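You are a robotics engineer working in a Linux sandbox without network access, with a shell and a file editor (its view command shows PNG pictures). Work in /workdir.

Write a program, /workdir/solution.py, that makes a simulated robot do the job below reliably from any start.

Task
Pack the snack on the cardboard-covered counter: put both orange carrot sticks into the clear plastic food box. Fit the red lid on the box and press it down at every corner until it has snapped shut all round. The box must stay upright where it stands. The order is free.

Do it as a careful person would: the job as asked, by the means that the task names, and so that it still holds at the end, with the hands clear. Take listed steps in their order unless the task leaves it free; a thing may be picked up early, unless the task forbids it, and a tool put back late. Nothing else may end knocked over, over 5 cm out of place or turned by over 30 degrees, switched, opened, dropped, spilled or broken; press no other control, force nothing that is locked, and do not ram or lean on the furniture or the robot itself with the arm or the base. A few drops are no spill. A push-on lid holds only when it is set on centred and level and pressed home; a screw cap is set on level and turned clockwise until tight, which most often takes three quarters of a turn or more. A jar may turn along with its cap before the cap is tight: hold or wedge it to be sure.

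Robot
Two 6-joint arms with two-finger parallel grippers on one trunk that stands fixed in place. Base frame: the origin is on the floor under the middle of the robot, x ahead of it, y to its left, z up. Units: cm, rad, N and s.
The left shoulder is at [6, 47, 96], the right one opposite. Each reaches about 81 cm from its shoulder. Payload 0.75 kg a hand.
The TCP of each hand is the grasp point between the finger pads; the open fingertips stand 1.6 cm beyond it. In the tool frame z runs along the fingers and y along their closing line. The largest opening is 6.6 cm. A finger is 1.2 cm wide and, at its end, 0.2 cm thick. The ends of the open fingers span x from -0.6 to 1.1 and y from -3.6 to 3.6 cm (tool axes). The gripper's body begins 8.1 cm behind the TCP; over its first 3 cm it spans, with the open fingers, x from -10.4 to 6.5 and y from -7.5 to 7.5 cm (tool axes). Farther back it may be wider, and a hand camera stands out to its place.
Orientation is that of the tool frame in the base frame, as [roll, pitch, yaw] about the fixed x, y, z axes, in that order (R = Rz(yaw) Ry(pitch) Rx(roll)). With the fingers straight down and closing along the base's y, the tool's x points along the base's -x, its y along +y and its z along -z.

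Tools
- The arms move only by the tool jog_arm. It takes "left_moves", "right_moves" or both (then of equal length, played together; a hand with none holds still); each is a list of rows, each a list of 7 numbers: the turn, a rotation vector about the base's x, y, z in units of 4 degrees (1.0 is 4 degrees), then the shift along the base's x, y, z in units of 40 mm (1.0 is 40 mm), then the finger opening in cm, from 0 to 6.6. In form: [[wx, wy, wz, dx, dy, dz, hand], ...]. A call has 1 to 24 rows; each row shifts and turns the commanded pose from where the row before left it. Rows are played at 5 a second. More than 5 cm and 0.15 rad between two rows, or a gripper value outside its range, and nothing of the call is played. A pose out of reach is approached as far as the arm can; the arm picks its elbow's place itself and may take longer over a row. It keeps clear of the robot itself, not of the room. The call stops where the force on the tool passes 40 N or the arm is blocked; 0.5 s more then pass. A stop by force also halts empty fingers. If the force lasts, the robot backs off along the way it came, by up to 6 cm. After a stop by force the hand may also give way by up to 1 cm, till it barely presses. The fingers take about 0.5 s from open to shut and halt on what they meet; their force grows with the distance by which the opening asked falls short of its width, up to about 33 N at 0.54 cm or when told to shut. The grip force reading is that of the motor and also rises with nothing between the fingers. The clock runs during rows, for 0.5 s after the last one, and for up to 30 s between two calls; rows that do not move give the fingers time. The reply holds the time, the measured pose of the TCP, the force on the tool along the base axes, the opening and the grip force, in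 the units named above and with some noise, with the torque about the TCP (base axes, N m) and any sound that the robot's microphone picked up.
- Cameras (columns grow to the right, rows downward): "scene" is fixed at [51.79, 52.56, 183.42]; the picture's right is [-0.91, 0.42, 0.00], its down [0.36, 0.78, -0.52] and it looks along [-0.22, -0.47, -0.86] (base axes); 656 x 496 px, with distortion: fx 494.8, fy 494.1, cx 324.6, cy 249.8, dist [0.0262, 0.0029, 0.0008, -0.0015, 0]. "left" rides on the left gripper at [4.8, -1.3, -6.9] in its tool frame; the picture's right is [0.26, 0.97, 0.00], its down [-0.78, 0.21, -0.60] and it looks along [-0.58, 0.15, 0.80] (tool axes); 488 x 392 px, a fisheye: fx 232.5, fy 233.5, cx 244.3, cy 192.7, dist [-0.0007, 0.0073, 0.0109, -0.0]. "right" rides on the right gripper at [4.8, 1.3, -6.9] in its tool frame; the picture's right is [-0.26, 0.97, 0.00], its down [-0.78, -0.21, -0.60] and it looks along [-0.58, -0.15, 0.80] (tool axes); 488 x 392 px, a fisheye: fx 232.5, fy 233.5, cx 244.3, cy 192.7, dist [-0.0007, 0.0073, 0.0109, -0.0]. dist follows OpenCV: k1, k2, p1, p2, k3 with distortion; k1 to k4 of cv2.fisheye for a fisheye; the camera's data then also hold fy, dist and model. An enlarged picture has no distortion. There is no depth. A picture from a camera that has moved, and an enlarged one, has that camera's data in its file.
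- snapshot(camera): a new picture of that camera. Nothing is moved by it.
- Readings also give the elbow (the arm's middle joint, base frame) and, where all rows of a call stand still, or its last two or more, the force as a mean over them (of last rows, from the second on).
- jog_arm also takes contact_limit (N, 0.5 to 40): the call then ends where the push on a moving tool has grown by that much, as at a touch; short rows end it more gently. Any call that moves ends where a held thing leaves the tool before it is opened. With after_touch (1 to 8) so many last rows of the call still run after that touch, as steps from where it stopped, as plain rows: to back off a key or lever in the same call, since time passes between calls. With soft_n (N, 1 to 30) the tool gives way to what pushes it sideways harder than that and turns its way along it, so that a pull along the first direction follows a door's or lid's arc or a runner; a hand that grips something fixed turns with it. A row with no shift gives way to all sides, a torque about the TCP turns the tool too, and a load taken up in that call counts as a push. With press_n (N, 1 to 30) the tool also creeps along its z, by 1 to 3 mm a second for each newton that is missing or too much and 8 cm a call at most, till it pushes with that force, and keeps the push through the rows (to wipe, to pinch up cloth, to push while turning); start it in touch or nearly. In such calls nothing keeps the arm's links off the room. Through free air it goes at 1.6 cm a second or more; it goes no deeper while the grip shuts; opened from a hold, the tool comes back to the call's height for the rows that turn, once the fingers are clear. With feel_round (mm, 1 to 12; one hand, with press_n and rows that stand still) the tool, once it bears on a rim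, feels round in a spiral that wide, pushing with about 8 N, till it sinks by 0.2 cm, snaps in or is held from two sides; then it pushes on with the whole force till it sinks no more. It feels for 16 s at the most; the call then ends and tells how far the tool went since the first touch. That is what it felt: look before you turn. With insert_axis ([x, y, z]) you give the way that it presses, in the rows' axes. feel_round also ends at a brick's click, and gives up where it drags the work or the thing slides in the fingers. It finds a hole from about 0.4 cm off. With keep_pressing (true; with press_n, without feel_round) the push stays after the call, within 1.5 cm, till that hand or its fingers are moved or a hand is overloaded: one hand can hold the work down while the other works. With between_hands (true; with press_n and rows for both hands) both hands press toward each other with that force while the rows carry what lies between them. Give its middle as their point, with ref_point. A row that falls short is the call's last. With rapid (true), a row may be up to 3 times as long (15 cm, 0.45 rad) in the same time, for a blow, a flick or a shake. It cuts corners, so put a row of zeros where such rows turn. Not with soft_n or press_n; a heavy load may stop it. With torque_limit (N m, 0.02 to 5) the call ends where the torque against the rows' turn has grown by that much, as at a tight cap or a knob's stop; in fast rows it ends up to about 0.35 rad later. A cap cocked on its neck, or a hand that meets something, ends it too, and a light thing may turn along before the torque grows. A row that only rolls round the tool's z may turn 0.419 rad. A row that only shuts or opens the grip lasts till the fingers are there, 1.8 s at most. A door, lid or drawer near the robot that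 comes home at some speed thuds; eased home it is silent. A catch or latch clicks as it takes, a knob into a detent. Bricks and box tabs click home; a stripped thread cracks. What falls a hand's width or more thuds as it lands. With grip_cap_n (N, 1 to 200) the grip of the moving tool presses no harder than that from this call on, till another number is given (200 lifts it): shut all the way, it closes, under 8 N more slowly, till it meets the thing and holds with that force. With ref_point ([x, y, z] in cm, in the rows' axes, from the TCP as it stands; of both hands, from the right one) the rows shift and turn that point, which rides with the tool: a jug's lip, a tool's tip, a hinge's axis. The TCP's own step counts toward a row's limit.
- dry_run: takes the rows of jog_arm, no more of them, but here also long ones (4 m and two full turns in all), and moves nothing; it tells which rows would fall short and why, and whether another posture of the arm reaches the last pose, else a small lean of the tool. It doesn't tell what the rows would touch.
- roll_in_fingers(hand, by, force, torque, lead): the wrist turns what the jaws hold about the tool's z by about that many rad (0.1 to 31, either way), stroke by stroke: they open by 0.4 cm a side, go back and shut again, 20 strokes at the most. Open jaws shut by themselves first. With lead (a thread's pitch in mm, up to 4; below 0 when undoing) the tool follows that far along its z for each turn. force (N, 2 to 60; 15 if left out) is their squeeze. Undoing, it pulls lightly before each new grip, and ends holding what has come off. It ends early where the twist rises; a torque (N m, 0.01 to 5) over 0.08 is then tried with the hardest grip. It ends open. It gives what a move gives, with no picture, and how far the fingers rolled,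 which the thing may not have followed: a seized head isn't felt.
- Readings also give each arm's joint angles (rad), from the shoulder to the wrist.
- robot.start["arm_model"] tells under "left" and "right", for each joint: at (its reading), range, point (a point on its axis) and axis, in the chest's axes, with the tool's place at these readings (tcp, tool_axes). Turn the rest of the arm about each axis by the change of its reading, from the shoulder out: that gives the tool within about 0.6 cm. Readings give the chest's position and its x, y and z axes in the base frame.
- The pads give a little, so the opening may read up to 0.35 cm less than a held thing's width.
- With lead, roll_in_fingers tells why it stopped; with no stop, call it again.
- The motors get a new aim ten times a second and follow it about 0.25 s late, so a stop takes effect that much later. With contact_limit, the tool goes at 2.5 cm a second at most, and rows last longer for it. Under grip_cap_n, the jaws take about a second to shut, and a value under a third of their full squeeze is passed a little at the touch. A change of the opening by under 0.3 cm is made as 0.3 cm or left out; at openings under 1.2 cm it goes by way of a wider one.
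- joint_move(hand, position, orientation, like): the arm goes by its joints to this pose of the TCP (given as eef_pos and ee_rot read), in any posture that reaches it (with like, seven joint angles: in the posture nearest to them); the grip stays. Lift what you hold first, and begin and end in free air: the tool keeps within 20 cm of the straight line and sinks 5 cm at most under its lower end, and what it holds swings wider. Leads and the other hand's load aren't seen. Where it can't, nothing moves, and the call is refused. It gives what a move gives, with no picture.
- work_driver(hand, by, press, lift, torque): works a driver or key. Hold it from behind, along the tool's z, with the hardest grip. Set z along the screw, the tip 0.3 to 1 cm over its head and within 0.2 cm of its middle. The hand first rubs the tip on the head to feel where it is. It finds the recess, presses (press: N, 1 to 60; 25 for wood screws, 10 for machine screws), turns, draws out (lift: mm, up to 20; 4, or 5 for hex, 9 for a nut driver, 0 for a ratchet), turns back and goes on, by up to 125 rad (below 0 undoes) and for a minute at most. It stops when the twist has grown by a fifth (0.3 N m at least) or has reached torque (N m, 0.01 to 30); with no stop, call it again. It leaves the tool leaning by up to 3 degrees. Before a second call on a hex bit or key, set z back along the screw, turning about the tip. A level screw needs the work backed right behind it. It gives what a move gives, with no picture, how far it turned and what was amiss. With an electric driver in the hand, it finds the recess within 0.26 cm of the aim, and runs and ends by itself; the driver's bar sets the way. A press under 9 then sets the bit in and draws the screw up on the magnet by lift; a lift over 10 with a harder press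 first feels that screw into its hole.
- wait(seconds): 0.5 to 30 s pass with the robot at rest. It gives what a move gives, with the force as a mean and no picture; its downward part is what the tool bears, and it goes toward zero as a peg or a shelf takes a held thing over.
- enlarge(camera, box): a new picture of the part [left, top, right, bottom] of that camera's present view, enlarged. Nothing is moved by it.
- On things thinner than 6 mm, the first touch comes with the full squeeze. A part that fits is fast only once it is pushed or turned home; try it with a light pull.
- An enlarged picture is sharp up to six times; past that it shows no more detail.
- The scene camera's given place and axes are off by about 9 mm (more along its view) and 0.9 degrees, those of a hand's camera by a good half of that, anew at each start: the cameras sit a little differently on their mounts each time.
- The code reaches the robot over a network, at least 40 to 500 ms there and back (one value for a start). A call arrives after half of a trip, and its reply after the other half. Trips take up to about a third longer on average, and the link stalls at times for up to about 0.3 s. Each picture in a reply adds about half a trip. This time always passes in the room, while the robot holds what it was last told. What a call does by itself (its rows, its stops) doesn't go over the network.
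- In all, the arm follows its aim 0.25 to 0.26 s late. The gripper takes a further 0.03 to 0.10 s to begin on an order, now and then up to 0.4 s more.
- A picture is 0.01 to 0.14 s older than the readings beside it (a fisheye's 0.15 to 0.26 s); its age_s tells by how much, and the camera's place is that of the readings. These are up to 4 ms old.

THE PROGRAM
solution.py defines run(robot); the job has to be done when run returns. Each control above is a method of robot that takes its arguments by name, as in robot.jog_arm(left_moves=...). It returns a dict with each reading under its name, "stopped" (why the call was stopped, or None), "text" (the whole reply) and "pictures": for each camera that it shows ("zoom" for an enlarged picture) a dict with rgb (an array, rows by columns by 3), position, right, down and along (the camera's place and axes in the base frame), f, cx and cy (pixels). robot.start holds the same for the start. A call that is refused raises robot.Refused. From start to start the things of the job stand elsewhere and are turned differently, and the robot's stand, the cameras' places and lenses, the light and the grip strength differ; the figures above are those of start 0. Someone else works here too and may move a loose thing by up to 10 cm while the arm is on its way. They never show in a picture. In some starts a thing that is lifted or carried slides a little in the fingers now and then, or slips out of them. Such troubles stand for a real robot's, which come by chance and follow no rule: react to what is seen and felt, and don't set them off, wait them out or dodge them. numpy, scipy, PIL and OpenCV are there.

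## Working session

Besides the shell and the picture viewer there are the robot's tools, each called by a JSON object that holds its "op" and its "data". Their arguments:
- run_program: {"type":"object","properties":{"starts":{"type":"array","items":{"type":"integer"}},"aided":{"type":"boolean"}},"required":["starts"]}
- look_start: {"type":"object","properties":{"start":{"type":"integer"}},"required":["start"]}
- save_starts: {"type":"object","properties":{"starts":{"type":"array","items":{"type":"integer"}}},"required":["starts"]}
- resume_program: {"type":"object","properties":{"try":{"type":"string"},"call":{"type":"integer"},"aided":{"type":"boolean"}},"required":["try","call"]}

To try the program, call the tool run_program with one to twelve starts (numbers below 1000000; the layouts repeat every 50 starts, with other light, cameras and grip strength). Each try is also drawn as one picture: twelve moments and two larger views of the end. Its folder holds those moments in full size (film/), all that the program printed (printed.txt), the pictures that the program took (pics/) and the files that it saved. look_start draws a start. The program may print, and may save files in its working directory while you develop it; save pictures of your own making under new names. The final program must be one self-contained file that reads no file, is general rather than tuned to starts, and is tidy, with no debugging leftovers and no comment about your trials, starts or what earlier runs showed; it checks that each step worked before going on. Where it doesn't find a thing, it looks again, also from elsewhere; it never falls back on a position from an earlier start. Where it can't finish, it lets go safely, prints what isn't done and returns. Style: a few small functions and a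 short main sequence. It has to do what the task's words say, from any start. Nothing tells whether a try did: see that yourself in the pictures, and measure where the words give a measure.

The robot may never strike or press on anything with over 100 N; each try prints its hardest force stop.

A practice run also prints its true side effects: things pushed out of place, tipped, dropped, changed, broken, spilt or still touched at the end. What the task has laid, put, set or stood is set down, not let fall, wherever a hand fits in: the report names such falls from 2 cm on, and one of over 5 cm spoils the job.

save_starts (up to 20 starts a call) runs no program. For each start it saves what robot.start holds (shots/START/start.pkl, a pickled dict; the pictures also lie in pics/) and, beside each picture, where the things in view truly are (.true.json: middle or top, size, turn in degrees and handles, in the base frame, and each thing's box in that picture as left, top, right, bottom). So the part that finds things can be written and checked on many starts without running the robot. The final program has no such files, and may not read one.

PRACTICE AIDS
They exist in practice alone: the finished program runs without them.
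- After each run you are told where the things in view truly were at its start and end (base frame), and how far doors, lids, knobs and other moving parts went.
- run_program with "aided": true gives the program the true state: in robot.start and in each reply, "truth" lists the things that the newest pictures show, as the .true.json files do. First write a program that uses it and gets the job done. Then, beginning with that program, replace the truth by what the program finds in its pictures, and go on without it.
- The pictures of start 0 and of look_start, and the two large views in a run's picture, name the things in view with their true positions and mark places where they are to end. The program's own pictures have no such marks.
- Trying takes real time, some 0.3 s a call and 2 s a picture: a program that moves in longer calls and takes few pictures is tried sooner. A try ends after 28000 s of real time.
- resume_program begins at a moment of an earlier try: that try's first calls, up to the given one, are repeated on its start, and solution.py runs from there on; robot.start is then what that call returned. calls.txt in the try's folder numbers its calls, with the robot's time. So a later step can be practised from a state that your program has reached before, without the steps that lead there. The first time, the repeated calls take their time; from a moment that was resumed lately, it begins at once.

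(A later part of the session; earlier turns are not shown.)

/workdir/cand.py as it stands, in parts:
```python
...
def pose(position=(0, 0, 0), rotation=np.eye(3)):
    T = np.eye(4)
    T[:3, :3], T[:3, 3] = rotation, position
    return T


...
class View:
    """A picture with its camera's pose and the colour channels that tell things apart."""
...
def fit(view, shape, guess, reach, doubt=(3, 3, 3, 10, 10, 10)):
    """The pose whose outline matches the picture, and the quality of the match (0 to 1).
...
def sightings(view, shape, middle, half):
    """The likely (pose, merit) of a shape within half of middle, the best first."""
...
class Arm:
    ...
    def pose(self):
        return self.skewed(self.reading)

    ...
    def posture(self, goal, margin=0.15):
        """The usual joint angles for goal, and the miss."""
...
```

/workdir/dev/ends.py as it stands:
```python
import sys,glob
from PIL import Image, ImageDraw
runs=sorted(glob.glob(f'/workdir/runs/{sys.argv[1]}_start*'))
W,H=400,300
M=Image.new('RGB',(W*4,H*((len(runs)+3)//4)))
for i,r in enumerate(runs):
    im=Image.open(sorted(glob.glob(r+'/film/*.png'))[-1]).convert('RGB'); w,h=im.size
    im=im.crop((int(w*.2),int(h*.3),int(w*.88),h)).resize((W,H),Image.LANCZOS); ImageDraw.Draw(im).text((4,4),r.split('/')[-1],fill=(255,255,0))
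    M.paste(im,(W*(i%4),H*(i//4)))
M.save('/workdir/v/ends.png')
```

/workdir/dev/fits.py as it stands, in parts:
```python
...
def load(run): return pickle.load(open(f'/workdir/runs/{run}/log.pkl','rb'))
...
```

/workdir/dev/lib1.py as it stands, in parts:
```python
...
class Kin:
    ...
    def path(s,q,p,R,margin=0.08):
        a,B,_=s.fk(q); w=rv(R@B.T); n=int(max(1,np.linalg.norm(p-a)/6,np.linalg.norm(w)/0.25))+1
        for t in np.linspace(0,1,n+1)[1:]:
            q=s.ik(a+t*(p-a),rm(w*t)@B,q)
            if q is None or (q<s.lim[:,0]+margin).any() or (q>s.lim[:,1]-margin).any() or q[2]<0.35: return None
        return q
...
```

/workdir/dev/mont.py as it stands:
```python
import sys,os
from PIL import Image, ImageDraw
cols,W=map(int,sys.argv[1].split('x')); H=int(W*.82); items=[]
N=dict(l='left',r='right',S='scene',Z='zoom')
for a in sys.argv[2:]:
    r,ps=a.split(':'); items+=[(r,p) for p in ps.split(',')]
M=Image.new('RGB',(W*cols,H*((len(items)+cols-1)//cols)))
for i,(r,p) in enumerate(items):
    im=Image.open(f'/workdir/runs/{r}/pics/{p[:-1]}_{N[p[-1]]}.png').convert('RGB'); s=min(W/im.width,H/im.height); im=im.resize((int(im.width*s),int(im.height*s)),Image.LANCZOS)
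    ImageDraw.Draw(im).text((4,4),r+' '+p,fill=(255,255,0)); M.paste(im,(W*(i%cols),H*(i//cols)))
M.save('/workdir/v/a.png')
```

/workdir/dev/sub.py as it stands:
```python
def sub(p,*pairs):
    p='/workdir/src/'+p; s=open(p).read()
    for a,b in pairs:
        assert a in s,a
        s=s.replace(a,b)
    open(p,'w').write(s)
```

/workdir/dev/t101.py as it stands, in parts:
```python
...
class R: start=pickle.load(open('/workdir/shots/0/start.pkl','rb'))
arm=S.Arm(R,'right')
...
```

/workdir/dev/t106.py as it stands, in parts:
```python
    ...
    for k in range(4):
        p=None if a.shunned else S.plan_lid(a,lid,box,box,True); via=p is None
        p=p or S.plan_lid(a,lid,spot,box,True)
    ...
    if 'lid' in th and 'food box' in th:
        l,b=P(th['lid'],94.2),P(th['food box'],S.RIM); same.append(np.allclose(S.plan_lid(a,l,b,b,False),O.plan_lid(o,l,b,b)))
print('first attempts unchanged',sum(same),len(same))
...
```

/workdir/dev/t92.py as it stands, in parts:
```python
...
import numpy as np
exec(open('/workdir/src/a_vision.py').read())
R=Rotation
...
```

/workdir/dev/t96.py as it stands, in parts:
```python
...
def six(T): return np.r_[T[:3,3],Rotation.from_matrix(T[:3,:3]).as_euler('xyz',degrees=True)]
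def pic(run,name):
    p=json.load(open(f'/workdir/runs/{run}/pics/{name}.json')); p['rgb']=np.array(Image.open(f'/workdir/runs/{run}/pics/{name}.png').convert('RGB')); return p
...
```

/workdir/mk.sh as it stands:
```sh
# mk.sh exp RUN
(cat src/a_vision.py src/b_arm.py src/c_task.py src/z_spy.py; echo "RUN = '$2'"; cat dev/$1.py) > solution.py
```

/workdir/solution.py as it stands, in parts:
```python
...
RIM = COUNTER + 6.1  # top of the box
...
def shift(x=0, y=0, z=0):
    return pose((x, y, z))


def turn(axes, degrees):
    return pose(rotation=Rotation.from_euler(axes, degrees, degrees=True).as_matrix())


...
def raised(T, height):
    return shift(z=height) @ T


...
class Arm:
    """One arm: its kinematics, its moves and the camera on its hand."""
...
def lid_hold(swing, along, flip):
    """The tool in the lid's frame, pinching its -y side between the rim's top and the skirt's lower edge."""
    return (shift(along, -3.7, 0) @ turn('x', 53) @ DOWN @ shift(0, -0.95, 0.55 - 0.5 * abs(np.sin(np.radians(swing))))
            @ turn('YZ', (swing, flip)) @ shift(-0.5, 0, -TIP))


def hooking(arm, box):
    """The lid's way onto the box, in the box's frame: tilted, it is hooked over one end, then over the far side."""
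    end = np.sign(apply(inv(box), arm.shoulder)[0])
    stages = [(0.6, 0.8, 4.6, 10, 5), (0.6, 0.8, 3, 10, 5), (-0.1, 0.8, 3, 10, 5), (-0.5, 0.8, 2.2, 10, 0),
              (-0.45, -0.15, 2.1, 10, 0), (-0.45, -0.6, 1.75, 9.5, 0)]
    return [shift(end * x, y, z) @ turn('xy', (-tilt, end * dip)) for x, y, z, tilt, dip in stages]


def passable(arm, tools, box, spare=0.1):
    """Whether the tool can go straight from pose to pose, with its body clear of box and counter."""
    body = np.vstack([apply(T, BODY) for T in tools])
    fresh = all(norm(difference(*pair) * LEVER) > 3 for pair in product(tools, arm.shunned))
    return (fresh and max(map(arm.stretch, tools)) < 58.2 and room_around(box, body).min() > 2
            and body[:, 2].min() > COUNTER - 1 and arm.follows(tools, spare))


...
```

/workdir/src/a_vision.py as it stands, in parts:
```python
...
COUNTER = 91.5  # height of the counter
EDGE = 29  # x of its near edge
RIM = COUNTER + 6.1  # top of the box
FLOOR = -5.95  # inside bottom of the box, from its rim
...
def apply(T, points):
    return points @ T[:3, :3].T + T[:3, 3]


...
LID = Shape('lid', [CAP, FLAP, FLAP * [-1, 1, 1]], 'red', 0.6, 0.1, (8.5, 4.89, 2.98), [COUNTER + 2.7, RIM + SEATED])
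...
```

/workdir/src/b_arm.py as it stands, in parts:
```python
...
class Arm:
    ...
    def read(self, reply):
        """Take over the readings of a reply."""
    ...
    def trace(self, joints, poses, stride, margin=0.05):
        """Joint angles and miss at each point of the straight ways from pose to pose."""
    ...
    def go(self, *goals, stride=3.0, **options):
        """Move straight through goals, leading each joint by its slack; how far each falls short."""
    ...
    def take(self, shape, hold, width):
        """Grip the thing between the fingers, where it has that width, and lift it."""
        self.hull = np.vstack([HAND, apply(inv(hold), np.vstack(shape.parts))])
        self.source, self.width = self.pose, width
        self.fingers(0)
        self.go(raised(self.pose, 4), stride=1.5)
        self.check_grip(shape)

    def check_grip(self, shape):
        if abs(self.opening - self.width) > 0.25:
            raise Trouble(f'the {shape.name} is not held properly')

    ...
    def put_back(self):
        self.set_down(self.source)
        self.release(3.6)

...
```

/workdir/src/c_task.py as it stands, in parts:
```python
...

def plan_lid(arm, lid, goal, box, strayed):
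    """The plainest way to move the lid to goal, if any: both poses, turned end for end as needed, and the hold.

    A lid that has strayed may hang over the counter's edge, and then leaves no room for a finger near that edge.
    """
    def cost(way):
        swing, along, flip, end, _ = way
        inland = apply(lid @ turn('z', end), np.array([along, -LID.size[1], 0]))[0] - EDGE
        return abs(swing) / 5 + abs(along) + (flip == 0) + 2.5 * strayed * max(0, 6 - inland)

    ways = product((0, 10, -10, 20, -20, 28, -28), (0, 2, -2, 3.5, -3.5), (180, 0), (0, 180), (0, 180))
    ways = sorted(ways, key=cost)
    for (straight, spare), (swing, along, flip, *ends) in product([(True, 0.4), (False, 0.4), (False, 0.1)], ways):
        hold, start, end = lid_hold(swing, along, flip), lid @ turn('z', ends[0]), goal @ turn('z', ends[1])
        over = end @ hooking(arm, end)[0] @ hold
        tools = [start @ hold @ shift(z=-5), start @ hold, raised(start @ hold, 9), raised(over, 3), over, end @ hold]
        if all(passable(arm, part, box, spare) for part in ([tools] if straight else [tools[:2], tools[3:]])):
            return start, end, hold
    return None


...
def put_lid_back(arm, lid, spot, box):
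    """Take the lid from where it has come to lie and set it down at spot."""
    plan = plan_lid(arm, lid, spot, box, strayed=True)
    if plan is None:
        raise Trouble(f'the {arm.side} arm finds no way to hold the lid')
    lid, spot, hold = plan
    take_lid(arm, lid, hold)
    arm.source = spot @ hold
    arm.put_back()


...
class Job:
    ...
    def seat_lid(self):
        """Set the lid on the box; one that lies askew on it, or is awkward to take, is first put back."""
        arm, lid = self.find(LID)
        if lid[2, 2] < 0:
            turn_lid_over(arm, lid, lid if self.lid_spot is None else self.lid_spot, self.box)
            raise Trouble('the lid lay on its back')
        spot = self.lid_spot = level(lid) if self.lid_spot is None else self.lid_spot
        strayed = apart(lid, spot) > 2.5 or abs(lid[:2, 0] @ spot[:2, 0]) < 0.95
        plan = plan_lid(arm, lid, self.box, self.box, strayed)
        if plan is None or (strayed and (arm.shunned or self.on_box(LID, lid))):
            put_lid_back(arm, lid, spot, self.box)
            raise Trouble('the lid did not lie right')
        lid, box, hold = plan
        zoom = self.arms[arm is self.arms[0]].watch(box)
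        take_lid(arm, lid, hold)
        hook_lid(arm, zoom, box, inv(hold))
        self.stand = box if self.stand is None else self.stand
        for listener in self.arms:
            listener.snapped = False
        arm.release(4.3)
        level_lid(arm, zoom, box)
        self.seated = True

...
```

View /workdir/v/ends.png

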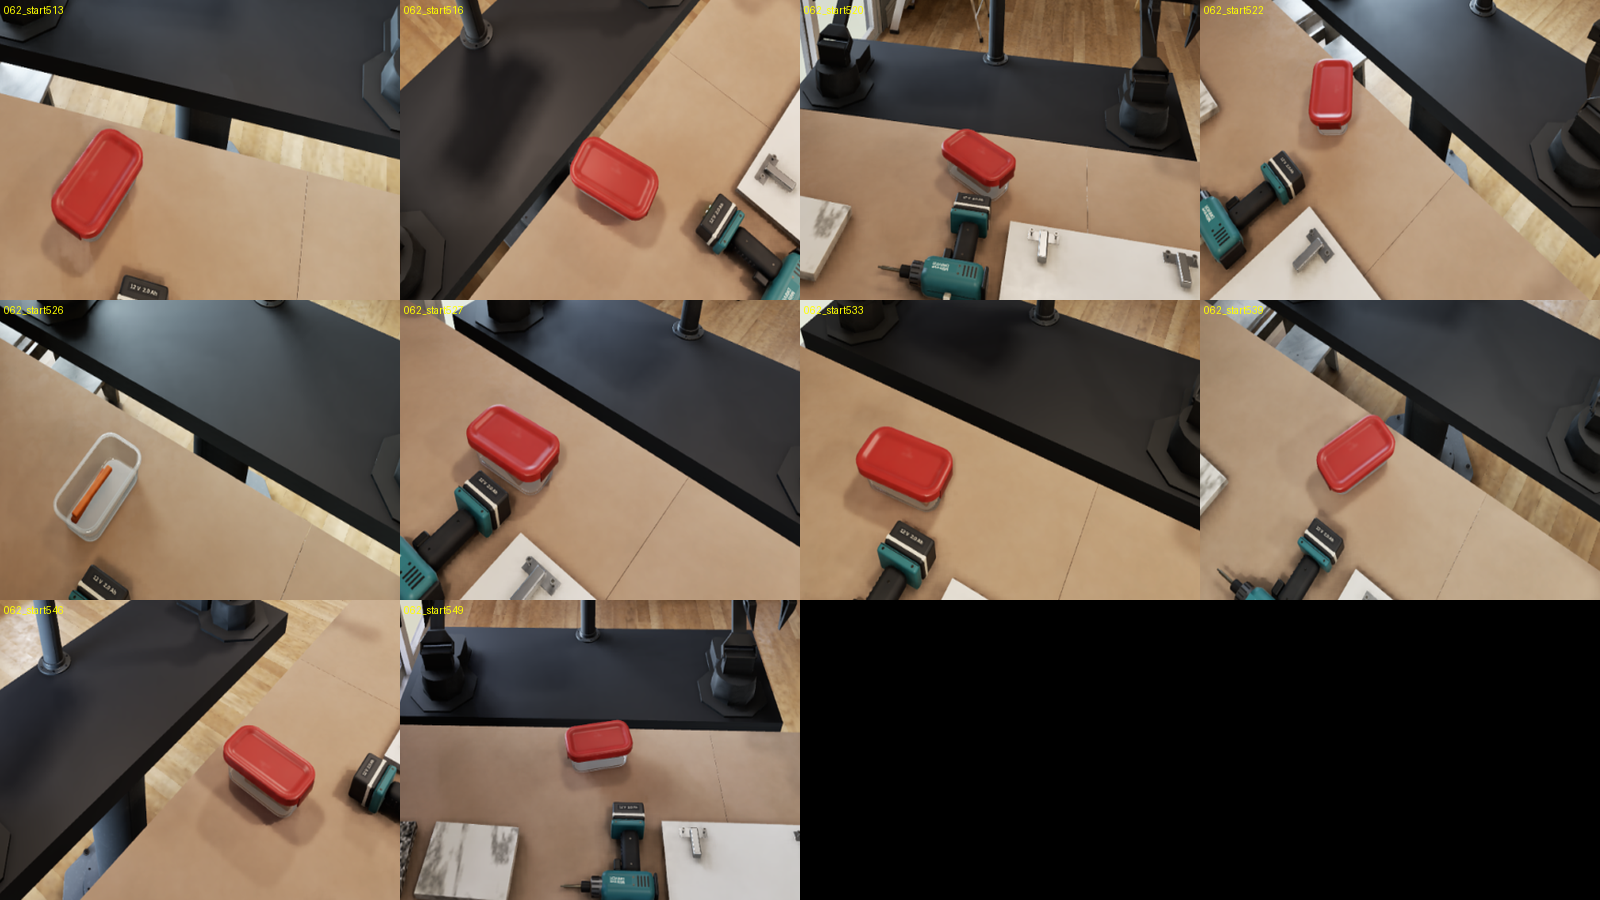

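```bash
cd /workdir; python3 dev/mont.py 3x500 062_start526:153r,160r,166r,179S 059_start426:159r,165r 2>&1 | tail -2; ls runs/062_start526/film; cd dev; cat > t107.py <<'EOF'
from t101 import *
from t96 import pic,six
from numpy.linalg import inv
import os
cam=inv(arm.reading)@S.View(R.start['pictures']['right']).pose
for run,first,N in (('062_start526','137',('153','160','166')),('059_start426','136',('152','159','165'))):
    v=S.View(pic(run,first+'_right')); L=S.sightings(v,S.LID,np.array((36,-22)),(13,13))[0][0]
    for n,reach in zip(N,(3,1.2,1.2)):
        v=S.View(pic(run,n+'_right')); T=v.pose@inv(cam); L,q=S.fit(v,S.LID,L,reach,(1,1,1,3,3,3))
        print(run,n,'q',arm.posture(T,0)[0],'lid',L[:3,3],round(q,2),'tool in lid',six(inv(L)@T))
EOF
timeout 60 python3 t107.py
```

```text
00_0s.png
01_31s.png
02_80s.png
03_116s.png
04_166s.png
05_227s.png
06_322s.png
07_427s.png
08_496s.png
09_561s.png
10_637s.png
11_675s.png
062_start526 153 q [ 0.93 -0.58  2.67 -0.96  0.2   2.96] lid [ 36.1  -21.35  95.28] 0.76 tool in lid [ -2.73   9.19   3.26 129.11 -21.29  25.83]
062_start526 160 q [ 0.92 -0.32  2.51 -0.99  0.2   2.97] lid [ 36.08 -21.2   95.28] 0.75 tool in lid [  0.83   6.08   1.   133.96 -17.75  24.88]
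062_start526 166 q [ 0.9  -0.25  2.48 -1.05  0.17  2.99] lid [ 36.07 -21.16  95.27] 0.75 tool in lid [  1.6    5.04   0.09 134.52 -16.87  25.48]
059_start426 152 q [ 0.96 -0.58  2.66 -0.97  0.25  3.02] lid [ 36.68 -21.53  94.76] 0.78 tool in lid [ -2.43   9.96   3.56 129.03 -21.08  24.54]
059_start426 159 q [ 0.94 -0.31  2.51 -0.99  0.21  3.  ] lid [ 36.69 -21.38  94.82] 0.76 tool in lid [  1.23   6.91   0.95 133.74 -17.68  24.29]
059_start426 165 q [ 0.91 -0.25  2.48 -1.03  0.17  2.99] lid [ 36.71 -21.4   94.83] 0.76 tool in lid [  1.99   5.77   0.3  133.73 -16.46  25.46]
```

View /workdir/v/a.png

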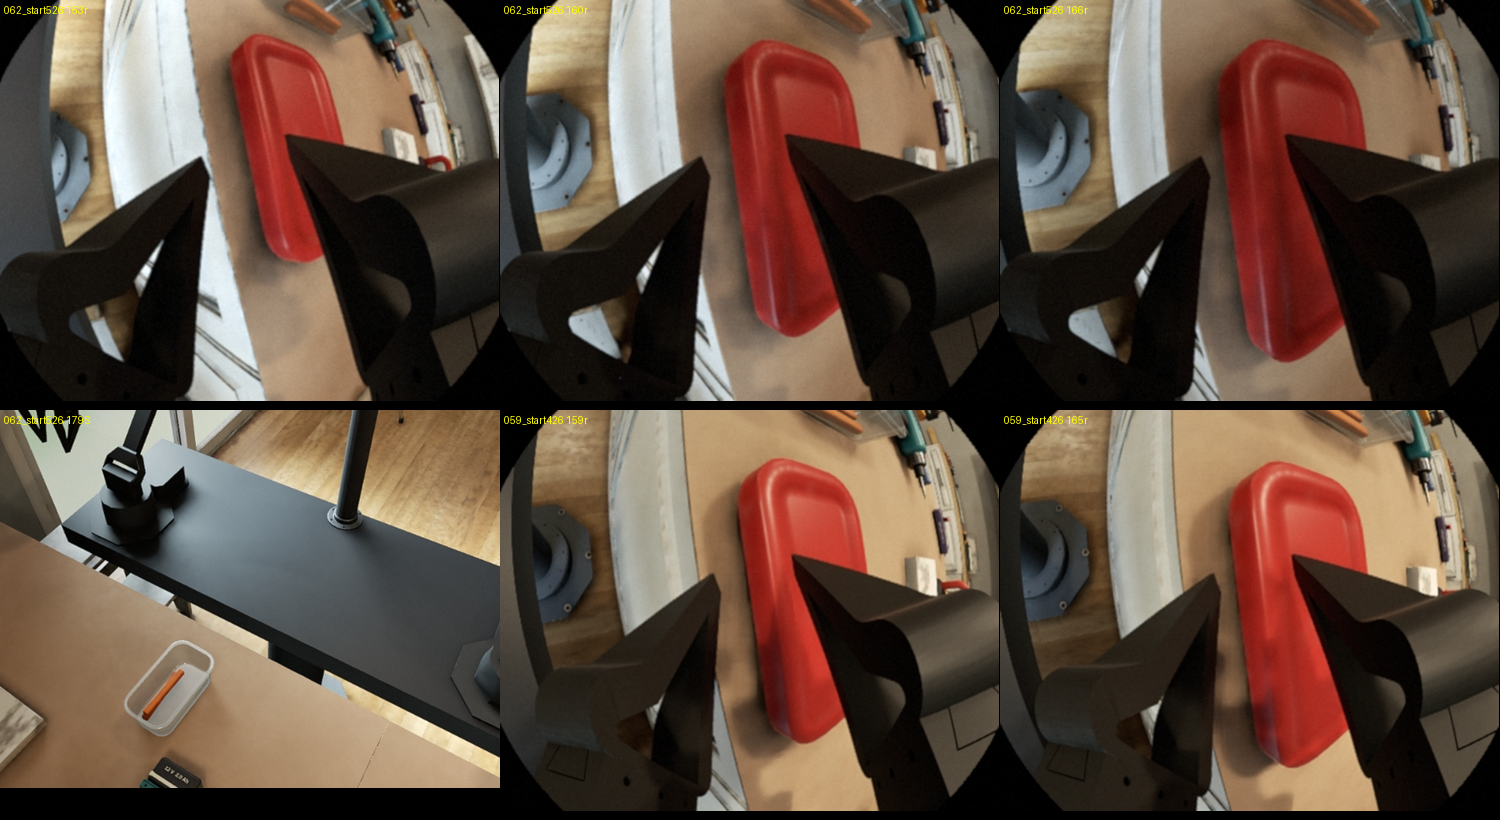

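```bash
cd /workdir/dev; cat > t108.py <<'EOF'
import sys,pickle,glob,json; sys.path.insert(0,'/workdir')
import numpy as np, solution as S
from solution import *
from multiprocessing import Pool
np.set_printoptions(precision=2,suppress=True,linewidth=200)
class R: start=pickle.load(open('/workdir/shots/426/start.pkl','rb'))
a=Arm(R,'right'); P=lambda t,z:shift(*t['centre'][:2],z)@turn('z',t['yaw'])
W=sorted(product((0,10,-10,20,-20,28,-28),(0,2,-2,3.5,-3.5),(180,0),(0,180),(0,180)),key=lambda w:abs(w[0])/5+abs(w[1])+(w[2]==0))
def plan(lid,box,bent):
    for k,(straight,spare) in enumerate([(True,.4),(False,.4),(False,.1)]):
        for swing,along,flip,*ends in W:
            hold,start,end=lid_hold(swing,along,flip),lid@turn('z',ends[0]),box@turn('z',ends[1])
            over=end@hooking(a,end)[0]@hold
            tools=[start@hold@shift(z=-5),start@hold,raised(start@hold,9),raised(over,3),over,end@hold]
            if all(passable(a,p,box,spare) for p in ([tools] if straight else [tools[:2],tools[3:]])):
                q=a.posture(start@hold)[0]
                if q[4]>bent: return k,swing,along,flip,ends[0],round(q[4],2),round(q[5],2)
def job(x):
    n,lid,box=x; return n,plan(lid,box,0),plan(lid,box,.45)
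if __name__=='__main__':
    D={int(d.split('/')[3])%50:d for d in sorted(glob.glob('/workdir/shots/*/pics/000_scene.true.json'))}; J=[]
    for n,d in sorted(D.items()):
        th={t['name']:t for t in json.load(open(d))['things']}
        if 'lid' in th and 'food box' in th: J.append((n,P(th['lid'],94.2),P(th['food box'],RIM)))
    N=len(J); rng=np.random.default_rng(0)
    for i in range(10): J.append(('26~',shift(*rng.normal(0,.5,3))@shift(36.3,-22.3,94.4)@turn('z',92+rng.normal(0,2)),shift(*rng.normal(0,.5,3))@shift(44.3,-3.6,RIM)@turn('z',1+rng.normal(0,2))))
    L=Pool(2).map(job,J); print(N,'layouts')
    for n,o,w in L:
        if o!=w or n=='26~' or n==26: print(n,o,'->',w)
EOF
time timeout 80 python3 t108.py
```

```text
40 layouts
20 (0, 28, 2, 180, 0, np.float64(0.34), np.float64(1.21)) -> (2, -28, -3.5, 180, 0, np.float64(1.48), np.float64(0.34))
22 (0, 28, 0, 180, 0, np.float64(0.29), np.float64(1.44)) -> (2, -20, 0, 180, 0, np.float64(1.21), np.float64(0.32))
26 (0, -28, 0, 0, 180, np.float64(1.89), np.float64(-1.04)) -> (0, -28, 0, 0, 180, np.float64(1.89), np.float64(-1.04))
32 (0, 28, 0, 180, 0, np.float64(0.29), np.float64(1.44)) -> (2, -20, 0, 180, 0, np.float64(1.21), np.float64(0.32))
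26~ (1, 20, -3.5, 0, 180, np.float64(0.5), np.float64(-2.37)) -> (1, 20, -3.5, 0, 180, np.float64(0.5), np.float64(-2.37))
26~ (0, -28, 3.5, 0, 0, np.float64(1.9), np.float64(-1.0)) -> (0, -28, 3.5, 0, 0, np.float64(1.9), np.float64(-1.0))
26~ (1, 28, -3.5, 0, 180, np.float64(0.33), np.float64(-1.89)) -> (2, 0, 0, 0, 180, np.float64(0.85), np.float64(-2.67))
26~ (0, -28, 2, 0, 0, np.float64(1.9), np.float64(-1.0)) -> (0, -28, 2, 0, 0, np.float64(1.9), np.float64(-1.0))
26~ (1, 20, -2, 0, 180, np.float64(0.47), np.float64(-2.34)) -> (1, 20, -2, 0, 180, np.float64(0.47), np.float64(-2.34))
26~ (1, 28, -3.5, 0, 180, np.float64(0.35), np.float64(-2.01)) -> (2, 0, 0, 0, 180, np.float64(0.88), np.float64(-2.69))
26~ (0, -28, 3.5, 0, 0, np.float64(1.9), np.float64(-0.93)) -> (0, -28, 3.5, 0, 0, np.float64(1.9), np.float64(-0.93))
26~ (0, -28, 0, 0, 0, np.float64(1.9), np.float64(-1.04)) -> (0, -28, 0, 0, 0, np.float64(1.9), np.float64(-1.04))
26~ (1, 28, -2, 0, 180, np.float64(0.27), np.float64(-1.81)) -> (2, 0, 0, 0, 180, np.float64(0.83), np.float64(-2.71))
26~ (0, -28, 3.5, 0, 0, np.float64(1.91), np.float64(-0.95)) -> (0, -28, 3.5, 0, 0, np.float64(1.91), np.float64(-0.95))
real	1m0.281s
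user	1m31.032s
sys	0m0.063s
```

```bash
cd /workdir/dev; python3 - <<'EOF'
from sub import sub
sub('c_task.py',
("def plan_lid(arm, lid, goal, box, strayed):","def plan_lid(arm, lid, goal, box, inland):"),
("    A lid that has strayed may hang over the counter's edge, and then leaves no room for a finger near that edge.\n",
 "    Holds short of x = inland come last: a lid that hangs over the counter's edge leaves no room for a finger there.\n"),
("        inland = apply(lid @ turn('z', end), np.array([along, -LID.size[1], 0]))[0] - EDGE\n","        x = apply(lid @ turn('z', end), np.array([along, -LID.size[1], 0]))[0]\n"),
("2.5 * strayed * max(0, 6 - inland)","2.5 * max(0, inland - x)"),
("plan_lid(arm, lid, spot, box, strayed=True)","plan_lid(arm, lid, spot, box, spot[0, 3])"),
("plan_lid(arm, lid, self.box, self.box, strayed)","plan_lid(arm, lid, self.box, self.box, spot[0, 3] if strayed else 0)"))
sub('a_vision.py',("EDGE = 29  # x of its near edge\n",""))
s=open('t106.py').read().replace("box,True)","box,36)").replace("b,b,False)","b,b,0)"); open('t106.py','w').write(s)
EOF
cd ..; cat src/a_vision.py src/b_arm.py src/c_task.py > solution.py; cp solution.py final_v5.py; awk 'length>120' solution.py; grep -n "EDGE\|open(\|pickle\|truth" solution.py; python3 dev/fake.py 0 | tail -2; cd dev; timeout 40 python3 t106.py; diff ../final_v4.py ../solution.py
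```

```text
Done: both carrot sticks are in the box, and the lid has snapped shut.
2 3.1183218955993652
direct [   4.     -5.09   -0.14  127.      0.   -180.  ] [ 34.18 -26.84  93.76]
via spot [   2.49   -5.01   -0.2  -125.3   -11.88  -16.21] [ 32.96 -25.96  93.7 ]
via spot [  -1.01   -5.01   -0.2  -125.3   -11.88  -16.21] [ 30.03 -24.05  93.7 ]
via spot [  -4.27   -5.07   -0.16 -126.58   -6.     -8.02] [ 27.26 -22.33  93.74]
direct [   4.     -5.09   -0.14  127.      0.   -180.  ] [ 32.28 -26.44  93.86]
via spot [   2.49   -5.01   -0.2  -125.3   -11.88  -16.21] [ 31.06 -25.56  93.8 ]
via spot [  -1.01   -5.01   -0.2  -125.3   -11.88  -16.21] [ 28.13 -23.65  93.8 ]
via spot [  -4.27   -5.07   -0.16 -126.58   -6.     -8.02] [ 25.36 -21.93  93.84]
first attempts unchanged 14 14
put back None [] [ 44.76 -24.79  98.3 ]
20d19
< EDGE = 29  # x of its near edge
720c719
< def plan_lid(arm, lid, goal, box, strayed):
---
> def plan_lid(arm, lid, goal, box, inland):
723c722
<     A lid that has strayed may hang over the counter's edge, and then leaves no room for a finger near that edge.
---
>     Holds short of x = inland come last: a lid that hangs over the counter's edge leaves no room for a finger there.
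727,728c726,727
<         inland = apply(lid @ turn('z', end), np.array([along, -LID.size[1], 0]))[0] - EDGE
<         return abs(swing) / 5 + abs(along) + (flip == 0) + 2.5 * strayed * max(0, 6 - inland)
---
>         x = apply(lid @ turn('z', end), np.array([along, -LID.size[1], 0]))[0]
>         return abs(swing) / 5 + abs(along) + (flip == 0) + 2.5 * max(0, inland - x)
813c812
<     plan = plan_lid(arm, lid, spot, box, strayed=True)
---
>     plan = plan_lid(arm, lid, spot, box, spot[0, 3])
988c987
<         plan = plan_lid(arm, lid, self.box, self.box, strayed)
---
>         plan = plan_lid(arm, lid, self.box, self.box, spot[0, 3] if strayed else 0)
```

{"op": "run_program", "data": {"starts": [566], "aided": false}}

```text
start 566: the program ran to its end; ended at 355 s after 225 calls; force stops 1, the hardest at 40 N; side effects: none; picture: runs/063_start566/film.png
truly, at the start (base frame, cm): carrot stick middle [41.3, 4.7, 92.0], turned -65.0 degrees; food box middle [33.5, -7.8, 94.5], turned -168.0 degrees; carrot stick middle [35.6, 29.6, 92.0], turned 42.0 degrees; lid middle [31.0, -27.0, 93.3], turned -90.0 degrees; battery pack middle [51.9, 1.0, 94.1], turned -90.0 degrees; outer right hinge screw middle [54.7, 13.6, 94.6], slid to 0.0 (shut 0.0, open 1.2); right door hinge middle [56.8, 16.0, 93.8], slid to -0.0 (shut 0.0, open 0.8); quartz offcut middle [62.0, -35.0, 92.5], turned -93.0 degrees; cordless driver trigger middle [63.1, -1.8, 94.1], slid to -0.0 (shut 0.0, open 0.8); cordless driver middle [62.2, -0.7, 94.1], turned -90.0 degrees; driver bit middle [67.5, -9.1, 94.1], turned to -0.0 degrees (shut 0.0, open 360.0)
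truly, at the end (base frame, cm): carrot stick middle [33.5, -8.8, 92.5], turned 14.0 degrees; food box middle [33.5, -8.2, 94.5], turned -172.0 degrees; carrot stick middle [34.1, -10.3, 92.4], turned -169.0 degrees; countertop sample middle [38.0, -68.5, 94.5], turned -90.0 degrees; countertop sample middle [38.0, -68.6, 92.5], turned -92.0 degrees; left door hinge middle [56.8, 42.0, 93.8], slid to -0.0 (shut 0.0, open 0.8); countertop sample middle [38.1, -81.1, 94.5], turned -90.0 degrees; lid middle [33.5, -8.2, 97.4], turned -172.0 degrees; countertop sample middle [38.1, -81.2, 92.5], turned -87.0 degrees
truly, parts that move: outer right hinge screw slides from 0 (shut) to 12 (open) mm: 0 at the start, 0 to 0 on the way, 0 at the end; right door hinge slides from 0 (shut) to 8 (open) mm: -0 at the start, -0 to -0 on the way, -0 at the end; cordless driver trigger slides from 0 (shut) to 8 (open) mm: -0 at the start, -0 to -0 on the way, -0 at the end; driver bit turns from 0 (shut) to 360 (open) degrees: -0 at the start, -0 to -0 on the way, -0 at the end; left door hinge slides from 0 (shut) to 8 (open) mm: -0 at the start, -0 to -0 on the way, -0 at the end; inner right hinge screw slides from 0 (shut) to 12 (open) mm: 0 at the start, 0 to 0 on the way, 0 at the end; outer left hinge screw slides from 0 (shut) to 12 (open) mm: 0 at the start, 0 to 0 on the way, 0 at the end; inner left hinge screw slides from 0 (shut) to 12 (open) mm: 0 at the start, 0 to 0 on the way, 0 at the end
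Done: both carrot sticks are in the box, and the lid has snapped shut.
```

```bash
cd /workdir/dev; python3 - <<'EOF'
from sub import sub
sub('b_arm.py',("""        self.go(raised(self.pose, 4), stride=1.5)
        self.check_grip(shape)
""","""        self.go(raised(self.pose, 4), stride=1.5)
        if abs(self.opening - width) > 0.25:
            self.put_back()  # even where the fingers read shut, it may hang by a thin edge
        self.check_grip(shape)
"""))
sub('c_task.py',("""    for (straight, spare), (swing, along, flip, *ends) in product([(True, 0.4), (False, 0.4), (False, 0.1)], ways):
""","""    demands = (True, 0.4, 0), (False, 0.4, 0.6), (False, 0.1, 0.6), (False, 0.1, 0)  # the best kind of way first
    for (straight, spare, bend), (swing, along, flip, *ends) in product(demands, ways):
"""),
("""        if all(passable(arm, part, box, spare) for part in ([tools] if straight else [tools[:2], tools[3:]])):
""","""        parts = [tools] if straight else [tools[:2], tools[3:]]
        if all(passable(arm, part, box, spare) for part in parts) and arm.posture(start @ hold)[0][4] > bend:
"""))
EOF
cd ..; cat src/a_vision.py src/b_arm.py src/c_task.py > solution.py; cp solution.py final_v6.py; awk 'length>120' solution.py; python3 dev/ends.py 063; cd dev; cat > t109.py <<'EOF'
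import sys,pickle,glob,json,time; sys.path.insert(0,'/workdir')
import numpy as np, solution as S, final_v5 as O
from solution import *
from t96 import six
from multiprocessing import Pool
np.set_printoptions(precision=2,suppress=True,linewidth=200)
class R: start=pickle.load(open('/workdir/shots/426/start.pkl','rb'))
a,o=Arm(R,'right'),O.Arm(R,'right'); P=lambda t,z:shift(*t['centre'][:2],z)@turn('z',t['yaw'])
def job(x):
    n,lid,box=x; t=time.process_time(); p=plan_lid(a,lid,box,box,0); t=time.process_time()-t; q=O.plan_lid(o,lid,box,box,0)
    if np.allclose(p,q): return None
    T=p[0]@p[2]; path,miss=a.trace(a.posture(raised(T@shift(z=-7),3))[0],[raised(T@shift(z=-7),3),T@shift(z=-7),T,raised(T,8)],2); path=np.array(path)
    return n,round(t,1),six(p[2]),'q5',path[:,4].min().round(2),'q6',path[:,5].min().round(2),path[:,5].max().round(2),'miss',round(max(miss),2),'at box',a.posture(p[1]@p[2])[0]
if __name__=='__main__':
    D={int(d.split('/')[3])%50:d for d in sorted(glob.glob('/workdir/shots/*/pics/000_scene.true.json'))}; J=[]; rng=np.random.default_rng(0)
    for i in range(6): J.append(('26~',shift(*rng.normal(0,.5,3))@shift(36.3,-22.3,94.4)@turn('z',92+rng.normal(0,2)),shift(*rng.normal(0,.5,3))@shift(44.3,-3.6,RIM)@turn('z',1+rng.normal(0,2))))
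    for n,d in sorted(D.items()):
        th={t['name']:t for t in json.load(open(d))['things']}
        if 'lid' in th and 'food box' in th: J.append((n,P(th['lid'],94.2),P(th['food box'],RIM)))
    for r in Pool(2).imap(job,J):
        if r: print(*r,flush=True)
EOF
timeout 60 python3 t109.py; python3 fake.py 426 | tail -4
```

```text
26~ 4.7 [   0.5    -5.09   -0.14  127.      0.   -180.  ] q5 0.87 q6 -3.0 -2.67 miss 0.13 at box [ 0.52  0.42  1.52  1.03  0.98 -0.04]
26~ 4.5 [   0.5    -5.09   -0.14  127.      0.   -180.  ] q5 0.85 q6 -3.0 -2.67 miss 0.2 at box [ 0.53  0.43  1.54  1.05  0.94 -0.05]
26~ 3.8 [   0.5    -5.09   -0.14  127.      0.   -180.  ] q5 0.87 q6 -3.0 -2.66 miss 0.09 at box [ 0.51  0.43  1.52  1.03  1.   -0.06]
26~ 3.7 [   0.5    -5.09   -0.14  127.      0.   -180.  ] q5 0.88 q6 -3.0 -2.69 miss 0.17 at box [ 0.5   0.45  1.48  1.01  1.04 -0.06]
Done: both carrot sticks are in the box, and the lid has snapped shut.
2 5.467599153518677
```

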